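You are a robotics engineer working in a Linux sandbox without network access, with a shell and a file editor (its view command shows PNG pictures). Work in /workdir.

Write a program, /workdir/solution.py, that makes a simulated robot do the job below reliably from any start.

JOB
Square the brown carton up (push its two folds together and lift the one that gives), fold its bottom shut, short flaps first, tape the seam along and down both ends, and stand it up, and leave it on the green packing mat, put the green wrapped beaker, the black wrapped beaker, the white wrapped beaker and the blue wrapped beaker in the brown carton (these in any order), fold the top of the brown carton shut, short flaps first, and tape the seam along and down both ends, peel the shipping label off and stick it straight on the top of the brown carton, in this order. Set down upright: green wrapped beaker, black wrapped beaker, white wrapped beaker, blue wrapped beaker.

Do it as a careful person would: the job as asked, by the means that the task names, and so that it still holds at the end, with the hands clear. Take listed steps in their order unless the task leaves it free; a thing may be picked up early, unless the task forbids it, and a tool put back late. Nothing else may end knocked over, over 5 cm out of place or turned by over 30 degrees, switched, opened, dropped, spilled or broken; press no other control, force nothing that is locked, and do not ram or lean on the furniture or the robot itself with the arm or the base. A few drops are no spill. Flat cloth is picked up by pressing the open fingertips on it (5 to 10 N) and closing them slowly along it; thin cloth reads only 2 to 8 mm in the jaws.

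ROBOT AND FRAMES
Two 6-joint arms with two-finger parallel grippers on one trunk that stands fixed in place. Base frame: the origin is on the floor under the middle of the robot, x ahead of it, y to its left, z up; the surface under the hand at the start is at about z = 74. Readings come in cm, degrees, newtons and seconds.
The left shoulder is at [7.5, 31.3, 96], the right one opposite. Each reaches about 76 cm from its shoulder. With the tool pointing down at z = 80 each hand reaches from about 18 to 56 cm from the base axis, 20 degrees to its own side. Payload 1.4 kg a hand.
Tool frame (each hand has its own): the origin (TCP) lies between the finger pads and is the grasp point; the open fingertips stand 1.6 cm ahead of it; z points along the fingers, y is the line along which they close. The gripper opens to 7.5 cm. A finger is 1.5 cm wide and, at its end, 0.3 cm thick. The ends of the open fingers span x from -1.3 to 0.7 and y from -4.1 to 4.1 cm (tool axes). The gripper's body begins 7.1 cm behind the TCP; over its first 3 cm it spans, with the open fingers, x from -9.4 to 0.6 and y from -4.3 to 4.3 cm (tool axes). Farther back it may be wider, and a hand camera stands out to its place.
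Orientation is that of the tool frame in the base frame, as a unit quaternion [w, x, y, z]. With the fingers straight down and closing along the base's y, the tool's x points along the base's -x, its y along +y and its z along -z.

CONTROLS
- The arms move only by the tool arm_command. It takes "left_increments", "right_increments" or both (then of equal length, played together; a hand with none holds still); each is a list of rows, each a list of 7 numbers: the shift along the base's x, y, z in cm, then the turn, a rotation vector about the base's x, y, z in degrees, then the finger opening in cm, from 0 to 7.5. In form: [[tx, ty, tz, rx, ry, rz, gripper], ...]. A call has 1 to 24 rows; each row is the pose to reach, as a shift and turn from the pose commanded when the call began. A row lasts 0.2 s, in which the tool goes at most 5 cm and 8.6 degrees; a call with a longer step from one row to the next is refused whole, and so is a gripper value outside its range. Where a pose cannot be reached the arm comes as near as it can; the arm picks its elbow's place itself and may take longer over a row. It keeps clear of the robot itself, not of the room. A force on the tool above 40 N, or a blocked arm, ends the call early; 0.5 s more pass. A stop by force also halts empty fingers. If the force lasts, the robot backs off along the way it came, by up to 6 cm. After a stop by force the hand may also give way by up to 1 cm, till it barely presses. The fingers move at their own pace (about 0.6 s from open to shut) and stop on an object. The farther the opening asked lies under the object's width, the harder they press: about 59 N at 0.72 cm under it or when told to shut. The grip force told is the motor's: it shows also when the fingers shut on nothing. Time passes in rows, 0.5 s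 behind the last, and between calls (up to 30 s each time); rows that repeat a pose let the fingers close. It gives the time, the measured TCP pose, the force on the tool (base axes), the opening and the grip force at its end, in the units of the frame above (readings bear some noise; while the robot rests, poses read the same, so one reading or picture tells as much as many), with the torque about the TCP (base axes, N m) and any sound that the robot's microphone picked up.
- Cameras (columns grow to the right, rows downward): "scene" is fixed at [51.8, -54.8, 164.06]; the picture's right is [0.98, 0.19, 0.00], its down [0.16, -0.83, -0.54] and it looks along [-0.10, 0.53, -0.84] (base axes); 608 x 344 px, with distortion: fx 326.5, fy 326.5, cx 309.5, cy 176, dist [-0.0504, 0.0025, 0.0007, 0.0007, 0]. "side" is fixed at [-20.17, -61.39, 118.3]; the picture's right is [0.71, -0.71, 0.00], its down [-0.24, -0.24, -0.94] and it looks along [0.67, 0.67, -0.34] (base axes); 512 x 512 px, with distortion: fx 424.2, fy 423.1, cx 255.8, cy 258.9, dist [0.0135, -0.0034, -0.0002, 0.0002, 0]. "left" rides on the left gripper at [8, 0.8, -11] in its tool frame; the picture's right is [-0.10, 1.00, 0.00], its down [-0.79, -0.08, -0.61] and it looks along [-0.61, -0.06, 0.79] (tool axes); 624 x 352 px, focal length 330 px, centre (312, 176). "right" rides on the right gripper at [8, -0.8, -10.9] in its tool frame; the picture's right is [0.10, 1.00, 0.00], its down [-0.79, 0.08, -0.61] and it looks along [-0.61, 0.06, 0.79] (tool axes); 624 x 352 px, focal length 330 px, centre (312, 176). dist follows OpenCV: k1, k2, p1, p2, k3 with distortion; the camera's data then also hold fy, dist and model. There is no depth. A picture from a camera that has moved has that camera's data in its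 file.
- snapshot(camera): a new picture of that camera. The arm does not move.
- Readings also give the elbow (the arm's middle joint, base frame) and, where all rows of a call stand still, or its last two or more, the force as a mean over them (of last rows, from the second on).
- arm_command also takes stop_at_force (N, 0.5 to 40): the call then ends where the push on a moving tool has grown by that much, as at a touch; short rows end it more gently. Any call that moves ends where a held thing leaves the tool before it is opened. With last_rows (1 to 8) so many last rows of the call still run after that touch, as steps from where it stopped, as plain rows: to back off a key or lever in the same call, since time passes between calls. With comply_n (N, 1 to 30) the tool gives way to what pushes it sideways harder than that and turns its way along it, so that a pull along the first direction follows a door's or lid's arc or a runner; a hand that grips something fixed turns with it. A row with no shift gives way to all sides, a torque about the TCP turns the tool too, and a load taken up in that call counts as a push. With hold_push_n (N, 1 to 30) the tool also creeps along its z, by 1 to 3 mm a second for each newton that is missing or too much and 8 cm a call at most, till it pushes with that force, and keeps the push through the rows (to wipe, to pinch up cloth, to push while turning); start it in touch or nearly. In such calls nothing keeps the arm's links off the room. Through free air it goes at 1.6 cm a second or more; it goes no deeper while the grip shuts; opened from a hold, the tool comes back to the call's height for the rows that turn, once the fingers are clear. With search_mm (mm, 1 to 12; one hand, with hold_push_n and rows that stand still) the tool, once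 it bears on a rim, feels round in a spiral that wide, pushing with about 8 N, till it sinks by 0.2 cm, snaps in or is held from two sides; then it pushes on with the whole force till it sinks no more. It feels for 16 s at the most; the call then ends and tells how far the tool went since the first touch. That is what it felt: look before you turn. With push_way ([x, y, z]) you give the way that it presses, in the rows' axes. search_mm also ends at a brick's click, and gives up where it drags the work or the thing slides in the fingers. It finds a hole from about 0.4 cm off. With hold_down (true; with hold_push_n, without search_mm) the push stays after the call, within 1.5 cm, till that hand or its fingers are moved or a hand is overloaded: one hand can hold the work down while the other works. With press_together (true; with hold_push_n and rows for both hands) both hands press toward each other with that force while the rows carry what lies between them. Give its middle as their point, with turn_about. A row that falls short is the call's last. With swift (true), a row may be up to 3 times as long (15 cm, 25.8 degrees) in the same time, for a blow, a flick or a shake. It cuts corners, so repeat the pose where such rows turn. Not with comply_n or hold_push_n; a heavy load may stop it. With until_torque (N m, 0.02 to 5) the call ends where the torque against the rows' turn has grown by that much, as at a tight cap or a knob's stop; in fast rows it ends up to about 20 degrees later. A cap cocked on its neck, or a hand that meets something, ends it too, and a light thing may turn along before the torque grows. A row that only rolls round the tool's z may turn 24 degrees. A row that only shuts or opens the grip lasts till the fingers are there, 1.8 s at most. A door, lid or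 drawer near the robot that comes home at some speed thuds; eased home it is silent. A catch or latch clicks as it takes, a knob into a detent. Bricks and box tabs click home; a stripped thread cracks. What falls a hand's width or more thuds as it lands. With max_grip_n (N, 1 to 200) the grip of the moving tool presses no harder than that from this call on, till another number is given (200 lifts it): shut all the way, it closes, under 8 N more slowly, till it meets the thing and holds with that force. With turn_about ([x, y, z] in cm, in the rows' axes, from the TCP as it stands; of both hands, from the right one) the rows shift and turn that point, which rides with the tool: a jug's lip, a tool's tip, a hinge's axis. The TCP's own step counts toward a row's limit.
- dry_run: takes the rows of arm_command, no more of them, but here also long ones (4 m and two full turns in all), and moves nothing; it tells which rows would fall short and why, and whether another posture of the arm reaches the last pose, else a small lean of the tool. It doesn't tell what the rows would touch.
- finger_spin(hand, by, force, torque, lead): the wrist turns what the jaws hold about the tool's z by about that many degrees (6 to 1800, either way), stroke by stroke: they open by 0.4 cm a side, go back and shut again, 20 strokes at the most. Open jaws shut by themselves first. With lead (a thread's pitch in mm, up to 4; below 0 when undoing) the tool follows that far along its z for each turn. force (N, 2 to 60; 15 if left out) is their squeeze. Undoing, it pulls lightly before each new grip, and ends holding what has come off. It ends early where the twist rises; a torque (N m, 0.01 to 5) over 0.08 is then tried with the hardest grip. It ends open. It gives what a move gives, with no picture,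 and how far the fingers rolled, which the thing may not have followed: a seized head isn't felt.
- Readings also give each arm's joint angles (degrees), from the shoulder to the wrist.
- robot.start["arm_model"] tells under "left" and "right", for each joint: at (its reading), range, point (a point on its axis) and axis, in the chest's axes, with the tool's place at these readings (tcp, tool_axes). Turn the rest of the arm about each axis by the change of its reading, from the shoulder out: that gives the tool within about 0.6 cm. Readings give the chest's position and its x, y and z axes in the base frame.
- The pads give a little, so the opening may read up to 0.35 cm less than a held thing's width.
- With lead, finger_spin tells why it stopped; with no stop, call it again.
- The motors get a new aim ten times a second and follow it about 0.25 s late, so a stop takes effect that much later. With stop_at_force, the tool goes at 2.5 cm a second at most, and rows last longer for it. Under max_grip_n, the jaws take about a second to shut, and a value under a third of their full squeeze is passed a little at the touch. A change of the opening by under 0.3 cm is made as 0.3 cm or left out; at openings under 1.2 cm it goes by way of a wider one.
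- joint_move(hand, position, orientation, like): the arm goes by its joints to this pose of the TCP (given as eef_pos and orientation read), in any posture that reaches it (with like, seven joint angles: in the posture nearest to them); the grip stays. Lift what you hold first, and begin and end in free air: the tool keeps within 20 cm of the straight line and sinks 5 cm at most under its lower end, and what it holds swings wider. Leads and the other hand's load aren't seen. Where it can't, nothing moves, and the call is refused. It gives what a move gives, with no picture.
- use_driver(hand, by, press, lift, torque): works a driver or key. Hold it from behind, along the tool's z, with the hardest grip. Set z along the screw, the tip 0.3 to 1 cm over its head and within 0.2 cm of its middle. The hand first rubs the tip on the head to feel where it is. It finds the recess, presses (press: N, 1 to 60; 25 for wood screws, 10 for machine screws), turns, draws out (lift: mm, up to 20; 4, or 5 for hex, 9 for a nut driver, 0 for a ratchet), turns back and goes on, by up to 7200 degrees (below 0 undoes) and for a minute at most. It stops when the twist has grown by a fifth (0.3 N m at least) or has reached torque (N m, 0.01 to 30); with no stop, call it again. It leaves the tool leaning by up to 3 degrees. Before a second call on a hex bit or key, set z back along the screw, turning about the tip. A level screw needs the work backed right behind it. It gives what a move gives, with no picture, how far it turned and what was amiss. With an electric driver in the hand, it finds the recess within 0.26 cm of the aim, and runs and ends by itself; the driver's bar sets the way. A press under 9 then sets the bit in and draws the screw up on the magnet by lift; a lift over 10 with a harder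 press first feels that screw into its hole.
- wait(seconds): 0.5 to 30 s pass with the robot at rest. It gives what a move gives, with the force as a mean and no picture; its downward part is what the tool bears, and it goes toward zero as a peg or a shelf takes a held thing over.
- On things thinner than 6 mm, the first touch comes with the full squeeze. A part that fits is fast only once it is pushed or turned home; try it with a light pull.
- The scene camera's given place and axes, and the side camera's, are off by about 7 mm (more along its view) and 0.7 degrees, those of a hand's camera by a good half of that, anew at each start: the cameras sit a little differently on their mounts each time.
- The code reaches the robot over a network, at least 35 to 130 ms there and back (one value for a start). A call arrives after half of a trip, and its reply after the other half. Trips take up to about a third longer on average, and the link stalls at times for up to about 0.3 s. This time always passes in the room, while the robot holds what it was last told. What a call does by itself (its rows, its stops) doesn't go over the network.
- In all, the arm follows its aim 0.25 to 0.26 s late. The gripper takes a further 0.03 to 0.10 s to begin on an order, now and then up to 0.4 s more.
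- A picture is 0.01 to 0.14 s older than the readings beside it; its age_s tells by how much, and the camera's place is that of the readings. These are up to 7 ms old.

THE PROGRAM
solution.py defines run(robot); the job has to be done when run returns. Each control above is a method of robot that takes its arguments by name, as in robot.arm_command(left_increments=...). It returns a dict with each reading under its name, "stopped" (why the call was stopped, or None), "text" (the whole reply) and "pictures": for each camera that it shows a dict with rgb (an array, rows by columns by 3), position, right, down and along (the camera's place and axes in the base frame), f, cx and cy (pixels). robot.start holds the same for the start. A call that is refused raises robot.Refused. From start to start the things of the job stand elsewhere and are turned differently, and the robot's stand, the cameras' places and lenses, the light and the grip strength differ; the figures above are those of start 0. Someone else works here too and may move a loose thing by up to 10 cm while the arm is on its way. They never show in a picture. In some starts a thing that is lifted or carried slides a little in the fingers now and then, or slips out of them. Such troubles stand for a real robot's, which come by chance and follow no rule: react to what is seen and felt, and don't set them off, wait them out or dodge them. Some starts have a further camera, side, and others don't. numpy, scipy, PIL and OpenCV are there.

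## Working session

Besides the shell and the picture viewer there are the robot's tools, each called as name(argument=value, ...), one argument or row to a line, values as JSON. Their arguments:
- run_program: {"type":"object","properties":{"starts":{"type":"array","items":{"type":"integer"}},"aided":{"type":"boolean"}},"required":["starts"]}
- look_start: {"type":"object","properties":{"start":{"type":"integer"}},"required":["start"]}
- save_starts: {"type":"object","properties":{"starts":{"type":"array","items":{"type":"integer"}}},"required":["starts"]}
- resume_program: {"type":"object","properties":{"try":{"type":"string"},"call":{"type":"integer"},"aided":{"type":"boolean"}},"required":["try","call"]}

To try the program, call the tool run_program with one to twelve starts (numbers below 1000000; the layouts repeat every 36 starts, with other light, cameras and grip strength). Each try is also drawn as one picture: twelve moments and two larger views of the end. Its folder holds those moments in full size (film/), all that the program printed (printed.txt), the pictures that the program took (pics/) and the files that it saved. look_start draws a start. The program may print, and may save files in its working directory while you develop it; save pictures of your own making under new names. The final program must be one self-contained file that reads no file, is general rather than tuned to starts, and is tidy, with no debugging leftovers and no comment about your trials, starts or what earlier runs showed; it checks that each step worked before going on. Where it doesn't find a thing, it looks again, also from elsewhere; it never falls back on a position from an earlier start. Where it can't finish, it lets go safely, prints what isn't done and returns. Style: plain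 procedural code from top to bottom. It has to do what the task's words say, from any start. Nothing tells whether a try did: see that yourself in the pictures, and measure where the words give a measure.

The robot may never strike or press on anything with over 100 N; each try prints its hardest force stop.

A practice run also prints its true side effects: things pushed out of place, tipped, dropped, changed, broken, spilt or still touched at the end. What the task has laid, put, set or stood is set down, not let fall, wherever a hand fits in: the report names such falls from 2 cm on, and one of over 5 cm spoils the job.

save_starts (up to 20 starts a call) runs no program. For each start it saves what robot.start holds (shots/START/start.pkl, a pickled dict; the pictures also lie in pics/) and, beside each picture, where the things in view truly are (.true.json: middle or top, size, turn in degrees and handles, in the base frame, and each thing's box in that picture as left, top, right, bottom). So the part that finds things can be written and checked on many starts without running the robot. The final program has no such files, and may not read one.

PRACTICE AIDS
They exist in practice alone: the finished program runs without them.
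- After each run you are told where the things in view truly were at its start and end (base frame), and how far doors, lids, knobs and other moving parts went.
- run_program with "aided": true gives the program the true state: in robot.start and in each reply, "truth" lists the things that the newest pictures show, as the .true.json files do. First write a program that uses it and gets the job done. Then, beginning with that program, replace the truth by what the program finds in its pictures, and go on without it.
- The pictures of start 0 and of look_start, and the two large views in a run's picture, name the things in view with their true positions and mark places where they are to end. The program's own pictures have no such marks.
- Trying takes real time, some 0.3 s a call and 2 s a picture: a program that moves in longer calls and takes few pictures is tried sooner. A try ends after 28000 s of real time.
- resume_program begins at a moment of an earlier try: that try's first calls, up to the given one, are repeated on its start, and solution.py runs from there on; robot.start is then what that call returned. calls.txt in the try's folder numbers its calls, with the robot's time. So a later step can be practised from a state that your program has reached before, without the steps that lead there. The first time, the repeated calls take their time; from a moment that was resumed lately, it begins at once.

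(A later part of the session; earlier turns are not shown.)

```bash
cd /workdir; cat src/see.py src/calib.py src/steps.py
```

```text
# ---------------------------------------------------------------- pictures

def as_view(camera, pic):
    """A picture with its camera; a hand camera's place follows from the joints and the calibration."""
    view = {"name": camera, "rgb": pic["rgb"], "f": vec(pic["f"], pic.get("fy", pic["f"])), "mid": vec(pic["cx"] - 0.5, pic["cy"] - 0.5),
            "dist": np.array(pic.get("dist", np.zeros(5)), float), "at": np.array(pic["position"], float),
            "axes": np.column_stack([pic["right"], pic["down"], pic["along"]])}
    view["soft"] = cv2.GaussianBlur(pic["rgb"].astype(np.float32), (0, 0), 0.8)
    if camera in SIDE:
        p, R = np.array(S["now"][camera + "_eef_pos"]), from_quat(S["now"][camera + "_orientation"])
        view["on_tool"] = (R.T @ (view["at"] - p), R.T @ view["axes"])
        view["q"] = joints(camera) + sag(camera, joints(camera))
        view["width"] = width(camera)
        place_view(view, S["offset"][camera], S["shift"][camera], S["mount"][camera])
    elif camera in S.get("fixed", {}):
        view["at"], view["axes"] = S["fixed"][camera]
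    return view


def place_view(view, offset, shift, mount):
    p, R = forward(view["name"], view["q"] + offset)[:2]
    view["tool"] = (p + shift, R)
    view["at"] = p + shift + R @ (view["on_tool"][0] + mount[:3])
    view["axes"] = R @ from_rotvec(mount[3:]) @ view["on_tool"][1]


def look(camera):
    reply = S["robot"].snapshot(camera=camera)
    return as_view(camera, reply["pictures"][camera])


def project(view, points):
    """Pixels of points; those behind the camera land far outside the picture."""
    local = (np.asarray(points, float) - view["at"]) @ view["axes"]
    xy = local[..., :2] / np.maximum(local[..., 2:], 0.01)
    if view["dist"].any():
        k1, k2, p1, p2, _ = view["dist"]
        x, y = xy[..., 0], xy[..., 1]
        r2 = np.minimum(x * x + y * y, 2.5)
        gain = 1 + k1 * r2 + k2 * r2 * r2
        xy = np.stack([x * gain + 2 * p1 * x * y + p2 * (r2 + 2 * x * x), y * gain + p1 * (r2 + 2 * y * y) + 2 * p2 * x * y], -1)
    return xy * view["f"] + view["mid"]


def local_rays(view, pixels):
    xy = (np.asarray(pixels, float).reshape(-1, 2) - view["mid"]) / view["f"]
    if view["dist"].any() and len(xy):
        xy = cv2.undistortPoints(xy[:, None], np.eye(3), view["dist"])[:, 0]
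    return np.column_stack([xy, np.ones(len(xy))])


def on_plane(view, pixels, z):
    rays = local_rays(view, pixels) @ view["axes"].T
    return view["at"] + rays * ((z - view["at"][2]) / np.minimum(rays[:, 2], -1e-3))[:, None]


def inside(view, pixels, margin=2):
    rows, cols = view["rgb"].shape[:2]
    return (pixels[..., 0] >= margin) & (pixels[..., 1] >= margin) & (pixels[..., 0] < cols - 1 - margin) & (pixels[..., 1] < rows - 1 - margin)


def sample(image, pixels):
    """Values of an image at pixels of any shape."""
    flat = np.clip(pixels.reshape(-1, 2), -10, 5000).astype(np.float32)
    count = len(flat)
    flat = np.vstack([flat, np.zeros((-count % 1024 + 1024, 2), np.float32)]).reshape(-1, 1024, 2)
    out = cv2.remap(image, flat[..., 0], flat[..., 1], cv2.INTER_LINEAR, borderMode=cv2.BORDER_REPLICATE)
    return out.reshape(-1, *image.shape[2:])[:count].reshape(*pixels.shape[:-1], *image.shape[2:])


def gripper_mask(view):
    """The part of a hand camera's picture that its own gripper covers."""
    if "mask" not in view:
        mask = np.zeros(view["rgb"].shape[:2], np.uint8)
        if view["name"] in SIDE:
            p, R = view["tool"]
            half = view["width"] / 2
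            parts = [[(x, s * (half + y), z) for x, y, z in FINGER] for s in (-1, 1)]
            parts.append([(x, y, -6.3) for x in (-9.5, 1.2) for y in (-6.5, 6.5)] + [(1.2, y, -7.5) for y in (-6.5, 6.5)])
            for part in parts:
                hull = cv2.convexHull(np.clip(project(view, p + np.array(part) @ R.T), -2000, 2000).astype(np.int32))
                cv2.fillConvexPoly(mask, hull, 1)
            mask = cv2.dilate(mask, np.ones((7, 7), np.uint8))
        view["mask"] = mask
    return view["mask"]


def view_pose(camera_at, target, camera_side):
    """A tool pose that puts the hand camera at a place, with the target in the clear part of its picture."""
    R = frame(np.asarray(target, float) - camera_at, camera_side) @ rot(EY, 26)
    return np.asarray(camera_at, float) - R @ vec(8, 0, -11), R


# ---------------------------------------------------------------- finding the mat, and calibrating arms and cameras on it

def mat_green(view):
    r, g, b = np.moveaxis(view["soft"], -1, 0)
    mask = ((g - r) / (g + r + 20) > 0.10) & (g > 0.95 * b)
    return cv2.morphologyEx(mask.astype(np.uint8), cv2.MORPH_OPEN, np.ones((3, 3), np.uint8))


def green_rim(view):
    """Rays to points where green meets wood or card, with the direction in the picture that leads off the green."""
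    points, normals = [np.zeros((0, 2))], [np.zeros((0, 2))]
    for contour in cv2.findContours(mat_green(view), cv2.RETR_LIST, cv2.CHAIN_APPROX_NONE)[0]:
        c = contour[:, 0].astype(float)
        along = np.roll(c, -5, 0) - np.roll(c, 5, 0)
        length = np.linalg.norm(along, axis=1)
        keep = (length > 9.5) & inside(view, c, 6) & (np.arange(len(c)) % 4 == 0) & (len(c) > 40)
        points.append(c[keep])
        normals.append(along[keep, ::-1] * vec(-1, 1) / length[keep, None])
    points, normals = np.vstack(points), np.vstack(normals)
    steps = np.arange(-5, 5.01, 0.5)
    profile = sample(view["soft"], points[:, None] + normals[:, None] * steps[None, :, None])
    near, far = profile[:, :3].mean(1), profile[:, -3:].mean(1)
    keep = (far[:, 0] > near[:, 0] + 35) & (far[:, 0] > far[:, 1])
    slope = np.diff(profile[..., 0], axis=1)
    k, i = slope.argmax(1).clip(2, len(steps) - 4), np.arange(len(points))
    a, b, c = slope[i, k - 2], slope[i, k], slope[i, k + 2]
    at = steps[k] + 0.25 + np.clip(0.5 * (a - c) / (a - 2 * b + c - 1e-6), -1, 1)
    return local_rays(view, (points + normals * at[:, None])[keep]), normals[keep]


def mat_corners(mat):
    return vec(mat[0], mat[1], MAT_Z) + (vec((-1, -1, 0), (1, -1, 0), (1, 1, 0), (-1, 1, 0)) * MAT_HALF) @ rot(EZ, mat[2]).T


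def mat_lines(view, mat):
    corners = mat_corners(mat) - view["at"]
    lines = np.cross(corners, np.roll(corners, -1, 0)) @ view["axes"]
    return lines / np.linalg.norm(lines[:, :2], axis=1, keepdims=True)


def match_rim(view, mat, reach):
    """The points of the green's rim that lie within so many pixels of an edge of the mat, and that edge."""
    if "rim" not in view:
        view["rim"] = green_rim(view)
    rays, normals = view["rim"]
    lines, corners = mat_lines(view, mat), mat_corners(mat)
    cost = np.abs(rays @ lines.T) * view["f"][0] + 1e3 * (normals @ lines[:, :2].T < np.cos(np.radians(9 if reach < 8 else 15)))
    world = rays @ view["axes"].T
    ground = view["at"] + world * ((MAT_Z - view["at"][2]) / np.minimum(world[:, 2], -1e-3))[:, None]
    for k in range(4):
        edge = corners[(k + 1) % 4] - corners[k]
        t = (ground - corners[k]) @ unit(edge)
        cost[:, k] += 1e3 * ((t < -reach / 4) | (t > np.linalg.norm(edge) + reach / 4))
    keep = cost.min(1) < reach
    return rays[keep], cost.argmin(1)[keep]


def rough_mat(views):
    """The place of the mat that covers the most green and the least bare rim, from any pictures."""
    xs, ys = np.arange(10, 90, 0.5), np.arange(-70, 50, 0.5)
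    grid = np.stack([*np.meshgrid(xs, ys, indexing="ij"), np.full((len(xs), len(ys)), MAT_Z)], -1)
    green = np.zeros(grid.shape[:2], np.float32)
    for view in views:
        pixels = project(view, grid)
        green += sample(mat_green(view).astype(np.float32), pixels) * inside(view, pixels) * (0.3 if view["name"] in SIDE else 1.0)
    size = np.array([4 * MAT_HALF[1], 4 * MAT_HALF[0]], int)
    score = sum(cv2.boxFilter(green, -1, tuple(int(v) for v in size + grow), normalize=False, borderType=cv2.BORDER_CONSTANT) for grow in (-2, 1, 4))
    if score.max() < 300:
        return None
    i, j = np.nonzero(score >= 0.995 * score.max())
    return vec(xs[i].mean(), ys[j].mean(), 0)


def finger_tips(views):
    """Pixels of the two open fingertips, which stand still while the background changes."""
    bright = np.percentile([v["rgb"].max(2) for v in views], 75, axis=0).astype(np.float32)
    fine = cv2.resize(bright, None, fx=4, fy=4, interpolation=cv2.INTER_CUBIC)
    tips = []
    for left in (175, 355):
        window = fine[4 * 85:4 * 200, 4 * left:4 * (left + 100)]
        level = (np.percentile(window, 5) + np.percentile(window[:120], 50)) / 2
        labels = cv2.connectedComponents((window < level).astype(np.uint8))[1]
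        if not labels[-1].any():
            return None
        rows, cols = np.nonzero(labels == np.bincount(labels[-1][labels[-1] > 0]).argmax())
        tips.append(((cols[rows < rows.min() + 12].mean() + 0.5) / 4 + left - 0.5, rows.min() / 4 + 84.5))
    return np.array(tips)


def calibrate(views, mat):
    """Fits the joints' zeros, the cameras' mounts and the mat's place to the mat's edges in all pictures."""
    fixed = [v for v in views if v["name"] not in SIDE][:1]
    given = [(np.array(S["robot"].start["pictures"][v["name"]]["position"], float), np.column_stack([S["robot"].start["pictures"][v["name"]][k] for k in ("right", "down", "along")])) for v in fixed]
    moving = {h: [v for v in views if v["name"] == h] for h in SIDE}
    tips = {h: finger_tips([v for v in moving[h] if v["width"] > 7.4]) for h in SIDE}
    spread = np.concatenate([[0.7, 1, 1, 4, 1.5, 1.5, 1.5, 0.8, 0.6, 0.35, 0.35, 0.35, 0.35, 0.35, 0.35]] * 2 + [[0.5, 0.5, 0.7, 0.45, 0.45, 0.45, 10, 10, 0.5]])
    start = np.zeros(39)
    start[36:38] = mat[:2]

    def place(x):
        for k, h in enumerate(SIDE):
            for v in moving[h]:
                place_view(v, x[15 * k:15 * k + 6], x[15 * k + 6:15 * k + 9], x[15 * k + 9:15 * k + 15])
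        for v, (at, axes) in zip(fixed, given):
            v["at"], v["axes"] = at + x[30:33], from_rotvec(x[33:36]) @ axes

    used = moving["left"] + moving["right"] + fixed
    x = start.copy()
    for reach in (70, 45, 28, 16, 9, 5, 3):
        place(x)
        matches = [match_rim(v, x[36:], reach) for v in used]

        def misfit(y):
            place(y)
            out = [(mat_lines(v, y[36:])[k] * rays).sum(1) * v["f"][0] / 3 for v, (rays, k) in zip(used, matches)]
            for h in SIDE:
                if tips[h] is not None:
                    v = moving[h][0]
                    seen = project(v, v["tool"][0] + vec((0.57, -3.95, 1.6), (0.57, 3.95, 1.6)) @ v["tool"][1].T)
                    out += [(seen - tips[h]).ravel() / 3] * 6
            return np.concatenate(out + [(y - start) / spread / 3] * 3)

        fit = least_squares(misfit, x, loss="soft_l1", f_scale=reach / 12, max_nfev=5)
        x = fit.x
    place(x)
    for k, h in enumerate(SIDE):
        S["offset"][h], S["shift"][h], S["mount"][h] = x[15 * k:15 * k + 6], x[15 * k + 6:15 * k + 9], x[15 * k + 9:15 * k + 15]
    S["fixed"] = {v["name"]: (v["at"], v["axes"]) for v in fixed}
    S["mat"] = x[36:]
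    return {h: sum(len(m[1]) for v, m in zip(used, matches) if v["name"] == h) for h in SIDE}, np.median(np.abs(fit.fun[:-117])) * 3


def survey_poses(hand, mat, count):
    """Poses from which the hand camera sees the mat's rim, as unlike each other in the joints as can be."""
    s, middle, dice = SIDE[hand], vec(mat[0], mat[1], MAT_Z), np.random.default_rng(0)
    found = []
    for _ in range(1500):
        target = middle + vec(dice.uniform(-12, 12), dice.uniform(-18, 18), 0)
        at = vec(dice.uniform(20, 52), mat[1] + s * dice.uniform(-8, 42), dice.uniform(100, 124))
        way = unit(target - at)
        p, R = view_pose(at, target, rot(way, dice.uniform(0, 360)) @ np.cross(way, EX))
        q, room = inverse(hand, p, R)
        if way[2] < -0.62 and room > 10 and p[2] > 94 and 25 < p[0] < mat[0] + 8 and R[2, 2] < -0.45 and q[2] < 135:
            found.append(q)
    scale = vec(1.5, 1.5, 1, 1, 1.2, 0.6)
    chosen = [S["goal"][hand]]
    for _ in range(count):
        chosen.append(max(found, key=lambda q: min(np.linalg.norm((q - c) * scale) for c in chosen)))
    order, left = chosen[:1], chosen[1:]
    while left:
        order.append(left.pop(int(np.argmin([np.abs(q - order[-1]).max() for q in left]))))
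    return order[1:]


def survey():
    """Looks at the table from all sides and calibrates on the mat. Returns the pictures."""
    views = [as_view(name, pic) for name, pic in S["robot"].start["pictures"].items()]
    swing(left=HOME, right=HOME)
    scene = look("scene")
    mat = rough_mat([scene] + [v for v in views if v["name"] != "scene"])
    if mat is None:
        raise Failed("the mat is not to be seen")
    views = [scene]
    for hand in SIDE:
        for q in survey_poses(hand, mat, 12):
            swing(**{hand: q})
            views.append(look(hand))
        swing(**{hand: HOME})
    points, misfit = calibrate(views, mat)
    print("calibrated", points, round(float(misfit), 2))
    return views


# ---------------------------------------------------------------- squaring and turning the carton

def heading_of(u):
    """The heading of hands that face a carton whose length runs along u, from left to right."""
    return float(np.degrees(np.arctan2(u[1], u[0]))) + 90


def fold_corner(foot, u, angle):
    """The right fold, with the left one at foot and the walls at an angle."""
    a = np.radians(angle)
    return foot + 22.5 * u + 0.35 * EZ + 15.3 * (u * np.cos(a) + EZ * np.sin(a))


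def push_folds(middle, u, lean=3.0, force=24.0):
    """Pushes the folds of the flat carton together and lifts the right one. Returns where the left one is braced, or None if it did not give.

    The right fingers overhang the fold, so that they bear on the upper layer alone."""
    heading = heading_of(u)
    left, right = hand_axes(heading, 15, -22), hand_axes(heading, 15, lean)
    foot, far = middle - 20.0 * u, middle + 21.0 * u
    swing(left=tip_at(foot + 16 * EZ, left), right=tip_at(far + 16 * EZ, right), grips={"left": 0, "right": 0})
    follow(left=[tip_at(foot + EZ, left), tip_at(foot, left, -5 * EZ)], right=[tip_at(far + EZ, right), tip_at(far, right, -5 * EZ)], step=2, rest=1)
    foot, far = tip("left"), tip("right")
    far = foot + 37.3 * u + (far[2] + 0.55 - foot[2]) * EZ
    go("right", tip_at(far + 3.5 * u + 0.3 * EZ, right), tip_at(far + 2.5 * u, right), tip_at(far, right), step=0.8)
    ramp = ((10, 0), (10, 1.5), (force, 1.5), (force, 1.5), (force, 1.5), (force, 3))
    follow(left=[tip_at(foot, left, f * u - 6 * EZ) for f, _ in ramp], right=[tip_at(far + up * EZ, right, -f * u) for f, up in ramp], step=0.5)

    def bend(*arc):
        follow(left=[tip_at(foot, hand_axes(heading, 15, -max(22, a - 62)), f * u - 5 * EZ) for a, f in arc],
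               right=[tip_at(fold_corner(foot, u, a) + 0.2 * u - min(2.5, 0.6 + a / 30) * EZ, hand_axes(heading, 15, min(11, lean + (a - 10) / 4)), -f * u) for a, f in arc], step=1)

    bend((20, 18), (30, 13), (45, 9))
    span = np.linalg.norm(tip("left") - tip("right"))
    print("span %.1f th %.1f" % (span, rw()))
    if not 32 < span < 35.6:
        follow(left=[tip_at(foot, left, 6 * u - 5 * EZ), tip_at(foot, left)], right=[tip_at(far + 0.3 * EZ, right, -6 * u), tip_at(far + 0.5 * u + 0.3 * EZ, right)], step=1)
        follow(left=[moved("left", 10 * EZ)], right=[moved("right", 2 * u + 10 * EZ)])
        return None
    bend((60, 6), (75, 4), (90, 3))
    go("right", *[tip_at(fold_corner(foot, u, a) + out * u - 2 * EZ, aim("right")[1]) for a, out in ((70, 0.5), (50, 0.5), (35, 1), (30, 3))], step=1.5)
    go("right", moved("right", 8 * EZ))
    return foot


def over_fold(foot, u, hold):
    """Takes the raised fold between the right hand's fingers and bends the walls well past square, so that they spring back to it."""
    jaws, lean = 7.0, np.radians(22)
    left, right = aim("left")[1], hand_axes(heading_of(u), 15, 22)
    across, along = -u * np.cos(lean) + EZ * np.sin(lean), -u * np.sin(lean) - EZ * np.cos(lean)

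    def astride(angle):
        corner, a = fold_corner(foot, u, angle), np.radians(angle)
        if angle < 70:
            return corner + 2.3 * along + jaws / 2 * across
        return corner - jaws * np.sin(a + lean) / np.sin(a) * u - jaws / 2 * across

    go("right", tip_at(astride(30) + 4 * u + 6 * EZ, right), grip=jaws)
    go("right", tip_at(astride(30) + 3 * u, right), tip_at(astride(30), right), step=1.5)
    arc = ((31, 4, 0), (45, 5, 0), (60, 4, 0), (75, 3, 3), (91, 2, 10))
    follow(left=[tip_at(foot, left, f * u - 5 * EZ) for _, f, _ in arc], right=[tip_at(astride(a), right, -f * u - d * EZ) for a, f, d in arc], step=1)
    go("left", moved("left", -u + 4 * EZ), moved("left", -8 * u + 20 * EZ))
    go("right", *[tip_at(astride(a), right, -f * u - d * EZ) for a, f, d in ((100, 1, 10), (115, 0, 8), (135, 0, 7))], step=1)
    pause(hold)
    go("right", *[tip_at(astride(a) + up * EZ, right) for a, up in ((125, 0), (110, 0.3), (95, 1), (90, 3), (90, 10))], step=1)


def at_end(hand, middle, heading, lean, gap=0.0, squeeze=0.0, down=0.0):
    """The waypoint with a hand's shut fingertips at the middle of its end wall."""
    inward = SIDE[hand] * rot(EZ, heading) @ -EY
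    return tip_at(middle - (11.35 + gap) * inward, hand_axes(heading, lean, -SIDE[hand] * 36), squeeze * inward - down * EZ)


def by_its_ends(*how):
    return {h: at_end(h, *how) for h in SIDE}


def in_reach(*pairs, room=3):
    return all(solve(h, *w[:2])[1] > room and solve(h, *w[:2])[0][2] < 158 for pair in pairs for h, w in pair.items())


def together(*pairs, **how):
    return follow(**{h: [pair[h] for pair in pairs] for h in SIDE}, **how)


def turn_over(middle, heading, before, after, goal, squeeze=6.0, most=90):
    """Takes the carton between both hands by its end walls and turns its near side to the top.

    before and after are the heights of the grip over the mat; goal is where the grip ends.
    What the wrists lack of a quarter turn, the carton makes up for by rolling over its edge."""
    def on_edge(angle, lift=0.0):
        a = np.radians(angle)
        centre = middle + (goal - middle) * min(1.0, angle / 60)
        return vec(centre[0], centre[1], MAT_Z + before * np.cos(a) + after * np.sin(a) + lift)

    def path(first, amount):
        return [by_its_ends(on_edge(a, 1.5), heading * (1 - a / amount), first - a, 0, squeeze) for a in np.linspace(0, amount, 7)]

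    first = max(lean for lean in range(40, 72, 2) if lean == 40 or in_reach(by_its_ends(middle, heading, lean), by_its_ends(middle, heading, lean, 2.5)))
    amount = max(a for a in range(66, most + 1, 2) if a == 66 or in_reach(*path(first, a)[3:]))
    last = first - amount
    print("lean", first, last)
    swing(**by_its_ends(middle + 20 * EZ, heading, 40, 5), grips={"left": 0, "right": 0})
    together(by_its_ends(middle + 8 * EZ, heading, first, 4), by_its_ends(middle, heading, first, 2.5))
    together(by_its_ends(middle, heading, first), by_its_ends(middle, heading, first, 0, squeeze), step=1)
    yield "held"
    together(*path(first, amount), step=1.5, turn=4)
    yield "turned"
    together(by_its_ends(on_edge(amount), 0, last, 0, squeeze), by_its_ends(on_edge(90), 0, last, 0, squeeze, 1.5), step=0.6, rest=2)
    yield "down"
    together(by_its_ends(on_edge(90), 0, last), by_its_ends(on_edge(90), 0, last + 4, 2.5), step=1)
    together(by_its_ends(on_edge(90, 5), 0, last + 24, 4), by_its_ends(on_edge(90, 14), 0, 35, 5))
```

```bash
cd /workdir; cat src/flaps.py src/tape.py src/beakers.py
```

```text
# ---------------------------------------------------------------- moving the carton and folding its flaps

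def shift_carton(middle, heading, goal, goal_heading, weight=1.3):
    """Takes the carton between both hands by its end walls and sets it down at another place and heading."""
    lean = {h: best_lean(h, lambda a: [at_end(h, c, turn, a, gap) for c, turn in ((middle, heading), (goal, goal_heading)) for gap in (0, 3)], 15) for h in SIDE}
    squeeze = 5.5 + weight / 2

    def both(t, up=0.0, *how):
        return {h: at_end(h, middle + (goal - middle) * t + up * EZ, heading + (goal_heading - heading) * t, lean[h], *how) for h in SIDE}

    swing(**both(0, 14, 5), grips={"left": 0, "right": 0})
    together(both(0, 5, 4), both(0, 0, 2.5))
    together(both(0), both(0, 0, 0, squeeze), *[both(t, 0.8, 0, squeeze, -weight / 2) for t in np.linspace(0, 1, 5)], both(1, 0, 0, squeeze, 1), both(1), both(1, 0, 2.5), step=1, turn=3)
    together(both(1, 5, 4), both(1, 14, 5))


def flap_pair(top, heading, long):
    """Two opposite flaps, one for each hand, with the roll and the leans (flap up, flap level) that suit each arm."""
    pair = {"top": top - (0 if long else 0.4) * EZ, "heading": heading - 90 * long, "half": 7.67 if long else 11.17, "force": 6.8 if long else 3.8}
    for h in SIDE:
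        suit_leans(pair, h, 0, *((4, -20) if long else (18, 18)))
    return pair


def suit_leans(pair, hand, roll, wanted, least):
    pair[hand] = (roll, *[best_lean(hand, lambda a: [pushing({**pair, hand: (roll, a, a)}, hand, angle, 6.5)], wanted, least) for angle in (0, 90)])
    print(hand, pair[hand], [round(spare(hand, pushing(pair, hand, a))) for a in (0, 45, 90)])


def on_flap(pair, hand, angle, radius):
    """A point on the outside of a hand's flap, and the way into the flap."""
    out, a = SIDE[hand] * rot(EZ, pair["heading"]) @ EY, np.radians(angle)
    normal = out * np.cos(a) + EZ * np.sin(a)
    return pair["top"] + pair["half"] * out + radius * (EZ * np.cos(a) - out * np.sin(a)) + 0.2 * normal, -normal


def pushing(pair, hand, angle, radius=5.7, force=0.0, gap=0.0):
    """The waypoint with a hand's shut fingertips on its flap; below radius 0 they are on the wall."""
    p, into = on_flap(pair, hand, angle, radius)
    axes = hand_axes(pair["heading"], np.interp(angle, (0, 90), pair[hand][1:]), -SIDE[hand] * (38 - angle / 7)) @ rot(EZ, pair[hand][0])
    return tip_at(p - gap * into, axes, force * into)


def on_both(pair, left, right, gap=0.0, up=0.0):
    return {h: (w[0] + up * EZ, *w[1:]) for h, w in (("left", pushing(pair, "left", *left, gap=gap)), ("right", pushing(pair, "right", *right, gap=gap)))}


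def bracing(pair, hand, angle, radius):
    """The waypoint, for any level push on the carton, of a hand that takes it up low on its flap or on the wall."""
    def waypoint(level):
        giving = angle + level * (radius > 0)
        return pushing(pair, hand, giving, radius, level / np.cos(np.radians(giving)))
    return waypoint


def fold_flap(pair, hand, first, last, brace):
    """Folds one flap from an angle to another, while the other hand braces the carton.

    The arms are softer than the crease, so it goes in short steps, each with the force that the last one showed to be needed."""
    other = "left" if hand == "right" else "right"
    hinge, inward = on_flap(pair, hand, 0, 0)

    def both(angle, force):
        return {hand: pushing(pair, hand, angle, 5.7, force), other: brace(force * max(0, np.cos(np.radians(angle))))}

    def leaning(point):
        return np.degrees(np.arctan2((point - hinge) @ inward, (point - hinge)[2]))

    angle, force = first + 12.0, pair["force"]
    together(both(first, 0), both(first + 6, force / 2), step=0.8)
    for _ in range(16):
        waypoints = both(angle, force)
        together(waypoints, step=0.8)
        push = waypoints[hand][2][:3]
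        give = 0.03 * push + ((pose(other)[0] - aim(other)[0]) @ inward + 0.04 * push @ inward) * inward
        ahead = leaning(tip(hand) - give) - leaning(aim(hand)[0] + aim(hand)[1] @ TIP)
        yield "a%d f%.1f s%.1f" % (angle, force, angle + ahead)
        if angle + ahead > min(last - 8, 72) or FAKE:
            break
        force = np.clip(force - 0.09 * np.clip(ahead, -10, 15) + (0.2 if angle < 25 else -0.2), 2.5, 12)
        angle = np.clip(angle + ahead + 9, 12, last)
    if last > 80:
        together(both(82, force + 1), both(90, force + 1), step=0.8)
        yield "end"


def fold_short_flaps(top, heading, ends):
    """Breaks each short flap over by itself, then bends both in well past level and holds them till the creases have set."""
    pair = flap_pair(top, heading, False)
    swing(**on_both(pair, (0,), (0,), 2.5, 5.5), grips={"left": 0, "right": 0})
    together(on_both(pair, (0, 2.5), (0,), 2.5))
    yield from fold_flap(pair, "right", 0, 58, bracing(pair, "left", 0, 2.5))
    together(on_both(pair, (0, 2.5), (28,)), on_both(pair, (0,), (26, 2.5), 0.5), step=1.2)
    yield from fold_flap(pair, "left", 0, 58, bracing(pair, "right", 27, 2.5))
    together(on_both(pair, (28,), (27, 2.5)), on_both(pair, (26,), (26,), 0.3),
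             *[on_both(pair, (min(a, ends[0]), 5.7, 4), (min(a, ends[1]), 5.7, 4)) for a in range(45, 150, 15)], step=1)
    yield "both"
    pause(30)
    rising = [on_both(pair, (a,), (a,)) for a in range(135, 55, -15)] + [on_both(pair, (60,), (60,), 0, 9)]
    follow(**{h: [both[h] for both in rising] for h, end in zip(SIDE, ends) if end > 120}, step=1.5)
    yield "free"


def trap_short_flap(top, heading):
    """Keeps the right short flap down on the beakers while the left hand folds the near long flap over it."""
    short, ahead = flap_pair(top, heading, False), rot(EZ, heading) @ EX

    def holding_down(force, level=0.0):
        return tip_at(on_flap(short, "right", 104, 4.2)[0] + 2.2 * ahead, hand_axes(heading, 22, 48), -force * EZ - level / 2 * ahead)

    pair = {"top": top + 2 * rot(EZ, heading) @ EY, "heading": heading + 90, "half": 7.67, "force": 6.8}
    suit_leans(pair, "left", 180, -40, -68)
    go("right", holding_down(3.5), holding_down(12), step=0.8, turn=4)
    yield "down"
    swing(left=on_raised(pushing(pair, "left", 0, gap=2.5), 7))
    go("left", pushing(pair, "left", 0, gap=2.5))
    yield from fold_flap(pair, "left", 0, 90, lambda level: holding_down(12, level))
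    go("right", holding_down(0), on_raised(holding_down(0), 2), (holding_down(0)[0] + rot(EZ, heading) @ vec(0, -8, 9), holding_down(0)[1]), step=1.5)
    pause(2)
    go("left", pushing(pair, "left", 70), pushing(pair, "left", 45), on_raised(pushing(pair, "left", 30, gap=1), 9), step=1.5)
    yield "free"


def on_raised(waypoint, by):
    return waypoint[0] + by * EZ, waypoint[1]


def straddling(top, heading, angle, gap=0.0, force=0.0, along=4.0, lean=35):
    """The waypoint for the left hand with a fingertip on each long flap."""
    a = np.radians(angle)
    half = min(3.6, 7.67 - 5.3 * np.sin(a))
    p = top + along * rot(EZ, heading) @ EY + ((7.67 - half) / np.tan(a) + 0.2 / np.sin(a) + gap) * EZ
    return tip_at(p, hand_axes(heading - 90, lean), -force * (EZ + 0.25 * rot(EZ, heading) @ EY), vec(0.7, 0, 1.6), 2 * half)


def fold_long_flaps(top, heading, near_done):
    """Folds each long flap down once, then takes both under the left hand's open fingers."""
    pair = flap_pair(top, heading, True)
    swing(**on_both(pair, (0,), (0,), 2.5, 5.5), grips={"left": 0, "right": 0})
    if near_done:
        together(on_both(pair, (0,), (0, -1.2), 2.5))
    else:
        together(on_both(pair, (0, 2.5), (0,), 2.5))
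        yield from fold_flap(pair, "right", 0, 90, bracing(pair, "left", 0, 2.5))
        pause(5)
        together(on_both(pair, (0, 2.5), (70,)), on_both(pair, (0, 4), (45,)), on_both(pair, (0,), (20, 4), 0.5), on_both(pair, (0,), (0, -1.2), 1), step=1.5)
    yield from fold_flap(pair, "left", 0, 90, bracing(pair, "right", 0, -1.2))
    pause(5)
    together(on_both(pair, (70,), (0, -1.2)), on_both(pair, (45,), (0, -1.2), 0.5), on_both(pair, (45,), (0, 2), 3, 2), step=1.5)
    yield "free"
    follow(left=[straddling(top, heading, 48, 4, along=2)], right=[moved("right", vec(-2, -8, 8))])
    yield "above"
    go("left", *[straddling(top, heading, a, 0, f, min(4, a / 20 - 0.5)) for a, f in ((50, 0), (60, 4), (75, 8), (90, 15))], step=0.8)
    yield "held"


# ---------------------------------------------------------------- the tape gun

ROLLER = vec(14.1, -4.8, 0)
GUN_MASS_AT = vec(2.0, 0, 0)
GUN_WEIGHT = 4.2


def gun_grip(along, lean, backward):
    """The tool's pose in the gun's frame, with the pads on the handle; backward has the camera on the roller's side."""
    return vec(along, -1.65, 0), frame(rot(EY, -lean) @ -EZ, EX if backward else -EX)


def holding(gun, grip, weight=1.0, force=(0, 0, 0)):
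    """The waypoint that has the gun at a pose, bearing so much of its weight and pushing with the roller."""
    centre, axes = gun
    load = weight * GUN_WEIGHT * EZ
    torque = np.cross(axes @ (GUN_MASS_AT - grip[0]), load) + np.cross(axes @ (ROLLER - grip[0]), force)
    return centre + axes @ grip[0], axes @ grip[1], np.append(load + force, torque / 100)


def held_gun(grip):
    p, R = pose("right")
    axes = R @ grip[1].T
    return p - axes @ grip[0], axes


def lifted(gun, by):
    return gun[0] + by * EZ, gun[1]


def take_gun(gun, grip):
    p, R, _ = holding(gun, grip)
    swing(right=(p - 9 * R[:, 2] + 3 * EZ, R), grips={"right": 5.5})
    go("right", (p - 4 * R[:, 2], R), (p, R), step=1.5)
    set_grip(right=0)


def leave_gun(gun, grip):
    go("right", holding(lifted(gun, 0.5), grip), holding(gun, grip, 0), step=0.6)
    set_grip(right=5.5)
    p, R = aim("right")
    go("right", (p - 4 * R[:, 2], R), (p - 9 * R[:, 2] + 3 * EZ, R))


def turn_gun(gun, goal, grip):
    take_gun(gun, grip)
    go("right", holding(lifted(gun, 1.2), grip), holding(lifted(goal, 1.2), grip), step=1.5, turn=5)
    leave_gun(goal, grip)


def upright_gun(roller, way, tilt):
    """The gun's pose with its roller at a point, rolling along a way, the handle ahead by an angle."""
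    axes = np.column_stack([-EZ, -way, np.cross(EZ, way)]) @ rot(EZ, tilt)
    return roller - axes @ ROLLER, axes


def pinning(top, heading, force, gap=0.0, along=0.0):
    """The waypoint with the left hand's shut fingertips on the far long flap, clear of the gun's way."""
    p = top + rot(EZ, heading) @ vec(5.6, along, 0) + gap * EZ
    return tip_at(p, hand_axes(np.degrees(np.arctan2(p[1] - 30, p[0] - 6)), 40, -32), -force * EZ, opening=0)


def tape_seam(top, heading, grip):
    """Rolls the tape up the right end wall, along the seam and down the left end wall, and cuts it, while the left hand holds the carton."""
    way = rot(EZ, heading) @ EY

    def rolling(along, up, tilt, ahead=0.0, lift=0.0):
        return holding(upright_gun(top + along * way + up * EZ, way, tilt), grip, 1, ahead * way + lift * EZ)

    start = rolling(-19, -3, 0)
    play({"right": [(reach("right", *start[:2]), start[2], 0)]})
    go("right", rolling(-15, -5.5, 0), rest=2)
    yield "ready"
    go("right", rolling(-12.55, -5.5, 0), rolling(-12.55, -5.5, 0, 3), rolling(-12.55, -5.5, 0, 6), rolling(-12.55, -1.6, 0, 6, 1), rolling(-12.55, -1.5, 0, 3, 1), rolling(-12.55, -1.3, 0, 0.5, 1), step=0.5)
    yield "wall"
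    go("right", rolling(-12.4, 0, 0, 0.5, 1), rolling(-12, 1.5, 0, 0.5, 1), step=0.6)
    yield "corner"
    go("right", rolling(-10.3, 1.6, 2, 1), step=0.6)
    go("right", rolling(-10.3, 1.2, 2, 0.5, -1), rolling(-10.3, 1.2, 2, 0.5, -6), step=0.6)
    yield "pressed"
    go("right", rolling(-2, 1.2, 8, 0.7, -7), step=0.8)
    yield "half"
    go("left", straddling(top, heading, 90), straddling(top, heading, 90, 2), pinning(top, heading, 0, 3, 3), pinning(top, heading, 0, 1.5), step=1.5)
    go("left", pinning(top, heading, 0), pinning(top, heading, 15), step=0.8)
    yield "pinned"
    go("right", rolling(9.8, 1.2, 54, 0.7, -7), rolling(10.1, 1.2, 56, 0.5, -4), step=0.8, turn=3)
    yield "end"
    go("right", rolling(10.3, 1.2, 56, 0.3, -0.5), rolling(11.5, 1.3, 56, 0.3), rolling(12.8, 0.8, 56, 0.3), step=0.5)
    yield "out"
    go("right", rolling(12.8, 0, 56), rolling(12.6, -0.6, 56), step=0.5)
    yield "over"
    go("right", rolling(12.55, -0.7, 56, -3), rolling(12.55, -0.8, 56, -6.5), step=0.6)
    yield "wall"
    go("right", rolling(12.55, -6.0, 56, -6.5, -1), step=0.5)
    yield "down"
    for tilt in (44, 38, 32, 26):
        go("right", rolling(12.55, -6.0, tilt, -5, -0.5), step=0.6, turn=3)
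        yield "tilt"
        if "snap" in S["now"]["text"]:
            break
    go("right", rolling(13, -6, tilt), rolling(15, -5.5, 38), step=1)
    go("left", pinning(top, heading, 0), pinning(top, heading, 0, 8))
    swing(left=HOME)
    go("right", rolling(15, 4, 30), rolling(6, 6, 15), rolling(-16, 6, 0))
    yield "off"


# ---------------------------------------------------------------- the beakers

BEAKER_HEIGHT = 7.2
BEAKER_WALL = 2.0
SEATS = ((3.7, -7.2, 0.75), (-3.7, -7.2, 0.75), (3.7, -0.4, 0.35), (-3.7, -0.4, 0.35))


def azimuth(hand, point):
    return float(np.degrees(np.arctan2(point[1] - 30 * SIDE[hand], point[0] - 6)))


def round_beaker(hand, foot, lean, up=0.0, down=0.0):
    """The waypoint with the pads on both sides of a beaker."""
    return foot + (5.7 + up) * EZ, hand_axes(azimuth(hand, foot), lean), -down * EZ


def bring_beaker(hand, foot, spot):
    """Carries a beaker to a spot from which the right hand can take it by the rim."""
    lean = best_lean(hand, lambda a: [round_beaker(hand, p, a, up) for p in (foot, spot) for up in (0, 9)], 22, 14)
    p, R, _ = round_beaker(hand, foot, lean)
    swing(**{hand: (p - 3 * R[:, 2] + 9 * EZ, R)}, grips={hand: 7.5})
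    go(hand, (p - 2 * R[:, 2] + 3 * EZ, R), (p, R), step=1.5)
    yield "at"
    set_grip(15, **{hand: 0})
    yield "shut"
    go(hand, round_beaker(hand, foot, lean, 10, -1), round_beaker(hand, spot, lean, 10, -1), round_beaker(hand, spot, lean, 2, -1), step=2.5)
    yield "over"
    go(hand, round_beaker(hand, spot, lean), round_beaker(hand, spot, lean, 0, 2), step=0.6)
    set_grip(**{hand: 7.5})
    p, R = aim(hand)
    go(hand, (p, R), (p - 2 * R[:, 2] + 3 * EZ, R), (p - 3 * R[:, 2] + 14 * EZ, R), step=2)
    yield "left"


def by_rim(foot, roll, side, up=0.0, down=0.0):
    """The waypoint with the right fingertips on both sides of a beaker's wall, and the camera toward a compass direction."""
    R = frame(-EZ, rot(EZ, roll) @ EX)
    return foot + (BEAKER_HEIGHT + 0.2 + up) * EZ + R @ vec(0.5, side * BEAKER_WALL, 0), R, -down * EZ


def seat_beaker(foot, middle, heading, seat):
    """Takes a beaker by its rim and sets it on the carton's floor. The camera stays above the flaps."""
    side, roll, first = np.sign(seat[0]), heading - 90, azimuth("right", foot) + 250
    goal = middle + rot(EZ, heading) @ vec(*seat)
    door = middle + rot(EZ, heading) @ vec(0.6 * seat[0], -3, 0)
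    swing(right=by_rim(foot, first, side, 14), grips={"right": 3.4})
    go("right", by_rim(foot, first, side, 3), by_rim(foot, first, side), step=1.5)
    yield "at"
    set_grip(15, right=0)
    yield "shut"
    go("right", by_rim(foot, first, side, 4, -1), by_rim(foot, first, side, 20, -1), step=2.5)
    yield "up"
    go("right", by_rim(door, roll, side, 20, -1), by_rim(door, roll, side, 12, -1), by_rim(goal, roll, side, 9, -1), by_rim(goal, roll, side, 2, -1), step=2)
    yield "over"
    go("right", by_rim(goal, roll, side), by_rim(goal, roll, side, 0, 2), step=0.6)
    yield "down"
    set_grip(right=width("right") + 1.0)
    go("right", by_rim(goal, roll, side), by_rim(goal, roll, side, 4), by_rim(door, roll, side, 14), step=1.5)
    yield "left"
```

```bash
cd /workdir; cat exp/dev.py exp/e27.py exp/e23.py mk.py fake.py p.sh last.sh; cat tmp/body.py
```

```text
# ---- dev helpers
import pickle, base64, zlib
class Counter:
    def __init__(self, robot, n): self.r = robot; self.n = n; self.start = robot.start; self.Refused = robot.Refused; self.truth = robot.start.get("truth", []); self.log = []
    def __getattr__(self, name):
        f = getattr(self.r, name)
        def call(**kw):
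            out = f(**kw); self.n += 1
            if "truth" in out: self.truth = out["truth"]
            if name in ("arm_command","wait") and not out.get("stopped") and "left_ft_torque" in out:
                self.log.append({h:(S["sent"][h].copy(),S["drag"][h].copy(),np.delete(np.array(out[h+"_joint angles"],float),2),np.append(out[h+"_ft_force"],out[h+"_ft_torque"])) for h in SIDE})
            extra = [l for l in out["text"].split("\n") if not l.startswith(("time", "left_", "right_", "chest", "taken", "stops so far", "left joints", "right joints"))]
            if extra: print("   #%d" % self.n, " / ".join(extra).replace("hand out of reach, approached as far as the arm can","SHORT")[:200])
            return out
        return call

def dev_begin(robot):
    if STATE:
        S.update(pickle.loads(zlib.decompress(base64.b64decode(STATE))))
        S["robot"] = Counter(robot, S.pop("calls"))
        if "left_eef_pos" in robot.start: S["now"] = robot.start
        if "sent" not in S:
            S["sent"]=dict(S["aim"]);S["goal"]=dict(S["aim"]);S["push"]={h:np.zeros(6) for h in SIDE};S["drag"]={h:np.zeros(6) for h in SIDE}
        return True
    begin(Counter(robot, 0))
    return False

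def save(tag):
    d = {k: v for k, v in S.items() if k != "robot"}
    d["now"] = {k: v for k, v in S["now"].items() if k != "pictures"}
    d["calls"] = S["robot"].n
    pickle.dump(d, open("state_%s.pkl" % tag, "wb"))
    print("SAVED", tag, "call", d["calls"])

def truth():
    t = S["robot"].truth
    t = t["things"] if isinstance(t, dict) else t
    return {x["name"].replace("brown carton ", ""): x for x in t}

def gauge():
    M = np.array(truth()["green packing mat"]["top"])[:2]
    d = np.append(M - S["mat"][:2], 0)
    for h in SIDE: S["shift"][h] = S["shift"][h] + d
    S["fixed"] = {k: (a + d, b) for k, (a, b) in S["fixed"].items()}
    S["mat"][:2] = M

def rep(tag=""):
    T = truth()
    try: c, R, th = true_box(); c = "c%s u%s w%s" % (c.round(1), R[:, 0].round(2), R[:, 2].round(2))
    except Exception: c = "?"
    print("  T", tag, "t=%.0f" % S["now"]["time"], c, " ".join("%s=%.0f" % ("".join(w[0] for w in n.split()[:2]), x["now"]) for n, x in sorted(T.items()) if "now" in x))

def st(tag="", hands=SIDE):
    f = lambda v: "[" + " ".join("%.1f" % x for x in v) + "]"
    print("  S", tag, " | ".join("%s p%s e%s F%s w%.1f" % (h[0], f(pose(h)[0]), f(pose(h)[0] - aim(h)[0]), f(S["now"][h + "_ft_force"]), width(h)) for h in hands))

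def shot(*cams):
    for c in cams or ("scene", "side"):
        if c in S["robot"].start["pictures"] or c in ("scene", "left", "right") or S.get("has_side"):
            look(c)

def quiet():
    pickle.dump(S["robot"].log,open("log.pkl","wb")); print(" " * 2500)
def rw():
    T=truth(); return T["right wall"]["now"] if "right wall" in T else T["left wall"]["now"] if "left wall" in T else 180-T["back wall"]["now"]
def true_box():
    """centre, [u,v,w] with w toward the bottom flaps, wall angle"""
    T=truth(); th=rw(); a=np.radians(th); d=vec(np.cos(a),np.sin(a),0); n=vec(np.sin(a),-np.cos(a),0)
    mid={"front":-7.5*d-0.175*EY,"back":7.5*d+0.175*EY,"right":11*EX+0.175*n,"left":-11*EX-0.175*n}
    A=[];B=[]
    for k,m in mid.items():
        x=T.get("brown carton" if k=="front" else k+" wall")
        if x: A.append(m);B.append(x["centre"])
        for e,sg in (("bottom",1),("top",-1)):
            x=T.get("%s %s flap"%(k,e))
            if x: A.append(m+sg*EZ*(5.1 if k in("front","back") else 4.7));B.append(x["pivot"])
    A=np.array(A);B=np.array(B,float)
    R=Rot.align_vectors(B-B.mean(0),A-A.mean(0))[0].as_matrix()
    return B.mean(0)-R@A.mean(0),R,th
VIEWS=[]
_look=look
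def look(camera):
    v=_look(camera); VIEWS.append((v,S["robot"].n,S["robot"].truth)); return v
def dump():
    keep=("name","f","mid","dist","at","axes","on_tool","q","width","tool")
    pickle.dump({"views":[({k:v[k] for k in keep if k in v},n,t) for v,n,t in VIEWS],"S":{k:v for k,v in S.items() if k not in("robot","now")}},open("views.pkl","wb"))
FAKE=False
def box(c,yaw=-88):
    if FAKE: return vec(*c),rot(EZ,yaw)@EX
    c,B,th=true_box(); u=unit(B[:,0]*vec(1,1,0)); return c,u*np.sign(-u[1])
def top_of(c0=(43,-6,86.8),h0=18):
    if FAKE: return vec(*c0)+5.1*EZ,h0
    c,u=box(c0); return c+5.1*EZ,heading_of(u)
def flaps(e="b"):
    T=truth(); return " ".join("%s=%.0f"%(n[0],T[n]["now"]) for n in sorted(T) if n.endswith(("bottom flap" if e=="b" else "top flap")))
def rp(tag,e="b",hands=SIDE):
    c,B,th=true_box(); u=unit(B[:,0]*vec(1,1,0)); u*=np.sign(-u[1]); up=B[:,2]*np.sign(B[2,2])
    f = lambda v: "[" + " ".join("%.1f" % x for x in v) + "]"
    print(" ",tag,"c",f(c),"h%.0f tilt%.0f th%.0f"%(heading_of(u),np.degrees(np.arccos(min(1,up[2]))),th),flaps(e),"|"," ".join("%s e%s F%s"%(h[0],f(pose(h)[0]-aim(h)[0]),f(S["now"][h+"_ft_force"])) for h in hands))
def flap_at(name,p):
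    """radius and stand-off of a point on a flap"""
    if name not in truth(): return "?"
    x=truth()[name]; piv=np.array(x["pivot"]); d=np.array(x["centre"])-piv
    c,B,th=true_box(); ax=B[:,0] if name.startswith(("front","back")) else B[:,1]
    d=unit(d-ax*(d@ax)); n=np.cross(ax,d); n*=np.sign(n@(piv-c))
    return "r%.1f o%.1f"%((p-piv)@d,(p-piv)@n)
def true_gun(c=(50.5,-42.4,76.9),yaw=5):
    g=None if FAKE else truth().get("red tape gun")
    if g: c,yaw=g["centre"],g["yaw"]
    return vec(*c),rot(EZ,yaw)
def others():
    for n,x in truth().items():
        if "tape" in n: print("    ",{k:v for k,v in x.items() if k not in("box","size")})
def gun_tools(c0=(41,-8,86.8),h0=15):
    rev=gun_grip(-5.0,20,True)
    top,h=top_of(c0,h0); way=rot(EZ,h)@EY; top=top+0.17*EZ; side=np.cross(way,EZ)
    def w(u,z,a,fu=0,fz=0): return holding(upright_gun(top+u*way+z*EZ,way,a),rev,1,fu*way+fz*EZ)
    def tell(tag,see=True):
        c,A=held_gun(rev); d=c+A@ROLLER-top
        print(tag,"u%.1f s%.1f z%.1f a%.0f"%(d@way,d@side,d[2],np.degrees(np.arctan2(-A[:,0]@way,-A[2,0]))),"F %.1f %.1f %.1f"%tuple(np.array([way,side,EZ])@S["now"]["right_ft_force"]),end=" ")
        if not FAKE:
            if see: look("scene")
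            rp("",hands=())
    return top,h,way,w,tell
def watch(hand,cam,tgt,low=84):
    best=None
    for roll in range(-180,180,10):
        p,R=view_pose(cam,tgt,rot(tgt-cam,roll)@EZ); q,room=solve(hand,p,R)
        z=min((p+R@vec(*x))[2] for x in ((0,0,1.6),(-9.4,0,-7),(9,0,-11)))
        sc=min(room,12)+min(z-low,0)*10-np.abs(q-joints(hand)).max()/50
        if best is None or sc>best[0]: best=(sc,p,R)
    if best[0]<3: print("poor view",best[0])
    swing(**{hand:best[1:]},grips={hand:7.5})
def beaker(n,default=(39.5,22.9)):
    x=None if FAKE else truth().get(n+" wrapped beaker")
    return vec(*(x["centre"][:2] if x else default),74.0)
def bk(tag,n,hand):
    if FAKE: return
    look("side"); x=truth().get(n+" wrapped beaker")
    print("  ",tag,(np.array(x["centre"]),x["tilt"],"rel",pose(hand)[1].T@(x["centre"]-pose(hand)[0])) if x else "?","w%.2f"%width(hand),"e",pose(hand)[0]-aim(hand)[0])
def run(robot):
    dev_begin(robot)
    look("scene")
    c,u=box((43,-14,79.5),-90)
    shift_carton(c+2*EZ,heading_of(u),vec(43,-17,81.5),0)
    swing(left=HOME,right=HOME); look("scene"); rep()
    c,u=box((43,-17,79.5),-90); mid=vec(c[0],c[1],MAT_Z); h=heading_of(u)
    spot=vec(36,4,MAT_Z)
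    for n,seat in zip(("green","black","blue","white"),SEATS):
        look("scene")
        for tag in bring_beaker("left",beaker(n),spot): pass
        swing(left=HOME); look("scene")
        for tag in seat_beaker(beaker(n,spot[:2])+0.2*EZ,mid,h,seat): pass
        look("right"); swing(right=HOME); look("scene"); print(beaker(n),mid+rot(EZ,h)@seat); rep()
    save("filled")
    top,h=top_of((43,-17,79.5),0)
    def say(tag):
        if not FAKE and not (tag[0]=="a" and tag[1]!="b" and int(tag[1:3])>15): rp(tag,"t",hands=())
    for tag in fold_short_flaps(top,h,(135,100)): say(tag)
    look("scene"); save("shorts")
    for tag in trap_short_flap(top,h):
        if not FAKE: rp(tag,"t",hands=())
    swing(left=HOME,right=HOME); look("scene"); save("trapped")
    c,u=box((43,-17,79.5),-90)
    shift_carton(c+2*EZ,heading_of(u),vec(43,-11,81.5),48,6); look("scene"); say("yawed"); save("yawed")
    top,h=top_of((43,-11,79.5),48)
    for tag in fold_long_flaps(top,h,True): say(tag)
    look("scene"); save("held")
    quiet()
def run(robot):
    dev_begin(robot)
    look("scene")
    top,h=top_of((43,-9,86.8),45)
    go("left",straddling(top,h,90,0,15)); look("scene"); rp("held") if not FAKE else 0
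    gun=true_gun()
    nat,rev=gun_grip(-5.5,12,False),gun_grip(-5.0,20,True)
    A=rot(EZ,55); goal=(vec(43,-48,76.9)-A@nat[0],A)
    turn_gun(gun,goal,nat); look("scene")
    gun=true_gun(goal[0],55)
    take_gun(gun,rev)
    go("right",holding(lifted(gun,2),rev),holding(lifted(gun,12),rev),step=1.5,rest=3)
    look("scene"); save("gun")
    top,h,way,w,tell=gun_tools((43,-9,86.8),45)
    for tag in tape_seam(top,h,rev):
        tell(tag,False)
        if S["now"]["stopped"]: return quiet()
    save("taped")
    go("left",pinning(top,h,0),pinning(top,h,0,8))
    swing(left=HOME,grips={"left":7.5})
    p=holding(lifted(gun,14),rev); go("right",w(8,8,20),w(-15,6,0)); play({"right":[(reach("right",*p[:2]),p[2],0)]})
    go("right",holding(lifted(gun,3),rev)); leave_gun(gun,rev)
    look("scene"); others(); rp("end"); save("bottom")
    for hand,s in SIDE.items():
        watch(hand,top+s*way*30+vec(-4*(s<0),0,12),top+s*way*11-3*EZ); look(hand); swing(**{hand:HOME})
    look("side"); look("scene")
    quiet()
import sys,base64,zlib,pickle,glob,py_compile
# mk.py exp_file [run_dir tag]
mods=open('/workdir/src/ORDER').read().split()
src=''.join(open(f'/workdir/src/{m}.py').read() for m in mods)
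state=''
if len(sys.argv)>2:
    d=glob.glob(f'/workdir/runs/{sys.argv[2]}*')[0]
    raw=open(f'{d}/state_{sys.argv[3]}.pkl','rb').read()
    state=base64.b64encode(zlib.compress(raw)).decode();print('resume',d.split('/')[-1],'call',pickle.loads(raw)['calls'])
src+=f'\nSTATE = "{state}"\n'+open('/workdir/exp/dev.py').read()+'\n'+open(sys.argv[1]).read()
open('/workdir/solution.py','w').write(src);py_compile.compile('/workdir/solution.py',doraise=True)
# runs solution.py against a robot that just follows the rows (checks reach and crashes only)
import sys,pickle,glob,os,numpy as np
os.chdir('/workdir/tmp')
G={};exec(compile(open('/workdir/solution.py').read(),'solution.py','exec'),G)
import base64,zlib
S0=pickle.loads(zlib.decompress(base64.b64decode(G['STATE'])))
shot=pickle.load(open('/workdir/shots/1/start.pkl','rb'))
class Fake:
    Refused=Exception
    def __init__(s):
        s.now=dict(S0['now']);s.now['text']='time';s.now['pictures']=shot['pictures'];s.now['stopped']=None
        s.q={h:S0.get('sent',S0.get('aim'))[h].copy() for h in G['SIDE']};s.start=dict(s.now);s.n=0
    def arm_command(s,**kw):
        s.n+=1
        for h in G['SIDE']:
            rows=kw.get(h+'_increments')
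            if not rows: continue
            p0,R0=G['forward'](h,s.q[h])[:2];low=(99,0)
            for r in rows:
                p=p0+r[:3];R=G['from_rotvec'](r[3:6])@R0
                q,room=G['inverse'](h,p,R);low=min(low,(room,q),key=lambda x:x[0])
            s.q[h]=q
            if low[0]<1.5: print('   LOW ROOM call',s.n,h,round(low[0]),low[1].round())
            s.now=dict(s.now);s.now[h+'_joint angles']=list(np.insert(s.q[h],2,0));s.now[h+'_eef_pos']=list(p);s.now[h+'_orientation']=G['to_quat'](R);s.now[h+'_width']=r[6]
        return s.now
    def snapshot(s,camera): return s.now
    def wait(s,seconds): return s.now
G['rp']=G['st']=G['rep']=G['quiet']=G['save']=G['dump']=lambda *a,**k:None
G['FAKE']=True;G['run'](Fake());print('fake ok')
#!/bin/bash
grep -v '^ *$' $(/workdir/last.sh)/printed.txt | cut -c1-${1:-330}
#!/bin/bash
ls -dt /workdir/runs/*/ | head -${1:-1} | tail -1
exec(open('/workdir/tmp/lib.py').read())
def seg(a,b,r,n=6): return [(*(a+(b-a)*t),r) for t in np.linspace(0,1,n)]
def arm_balls(hand,q,w=0):
    p,R,P,A=forward(hand,q)
    f=P[3]-P[2]; kink=unit(np.cross(A[2],f))
    B=seg(P[1],P[2],4.5)+seg(P[2],P[3],4.5,8)+seg(P[3],P[4],4,3)+seg(P[4],p+R@vec(-4.4,0,-10),3.6,3)
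    T=lambda *x:p+R@vec(*x)
    for y in(-3,0,3): B+=seg(T(-7.8,y,-8.5),T(-1,y,-8.5),1.8,4)
    for s in(-1,1):
        B+=seg(T(0,s*(w/2+1.2),-6),T(0,s*(w/2+.2),1.2),1.0,4)+seg(T(-7,s*(w/2+.6),-6),T(-1,s*(w/2+.2),1),0.8,4)
    B+=seg(T(0,0,-14),T(8,0,-12),1.0,3)+[(*T(8.5,0,-12),2.2)]
    return np.array(B)
def gun_balls(c,A):
    T=lambda *x:c+A@vec(*x)
    B=seg(T(-13.5,-1.6,0),T(-3,-1.6,0),1.7)+[(*T(3.7+2.7*np.cos(a),1+2.7*np.sin(a),0),3.2) for a in np.arange(8)*np.pi/4]+seg(T(14.1,-4.8,-1.7),T(14.1,-4.8,1.7),1.4,3)+seg(T(8,-2,-2.5),T(13,-4,-2.5),0.6,3)
    return np.array(B)
def gap(a,b): return (np.linalg.norm(a[:,None,:3]-b[None,:,:3],axis=2)-a[:,None,3]-b[None,:,3]).min()
def room(h,p,R):
    q,r=inverse(h,p,R); return q,min(r,q[2]-34,160-q[2])
```

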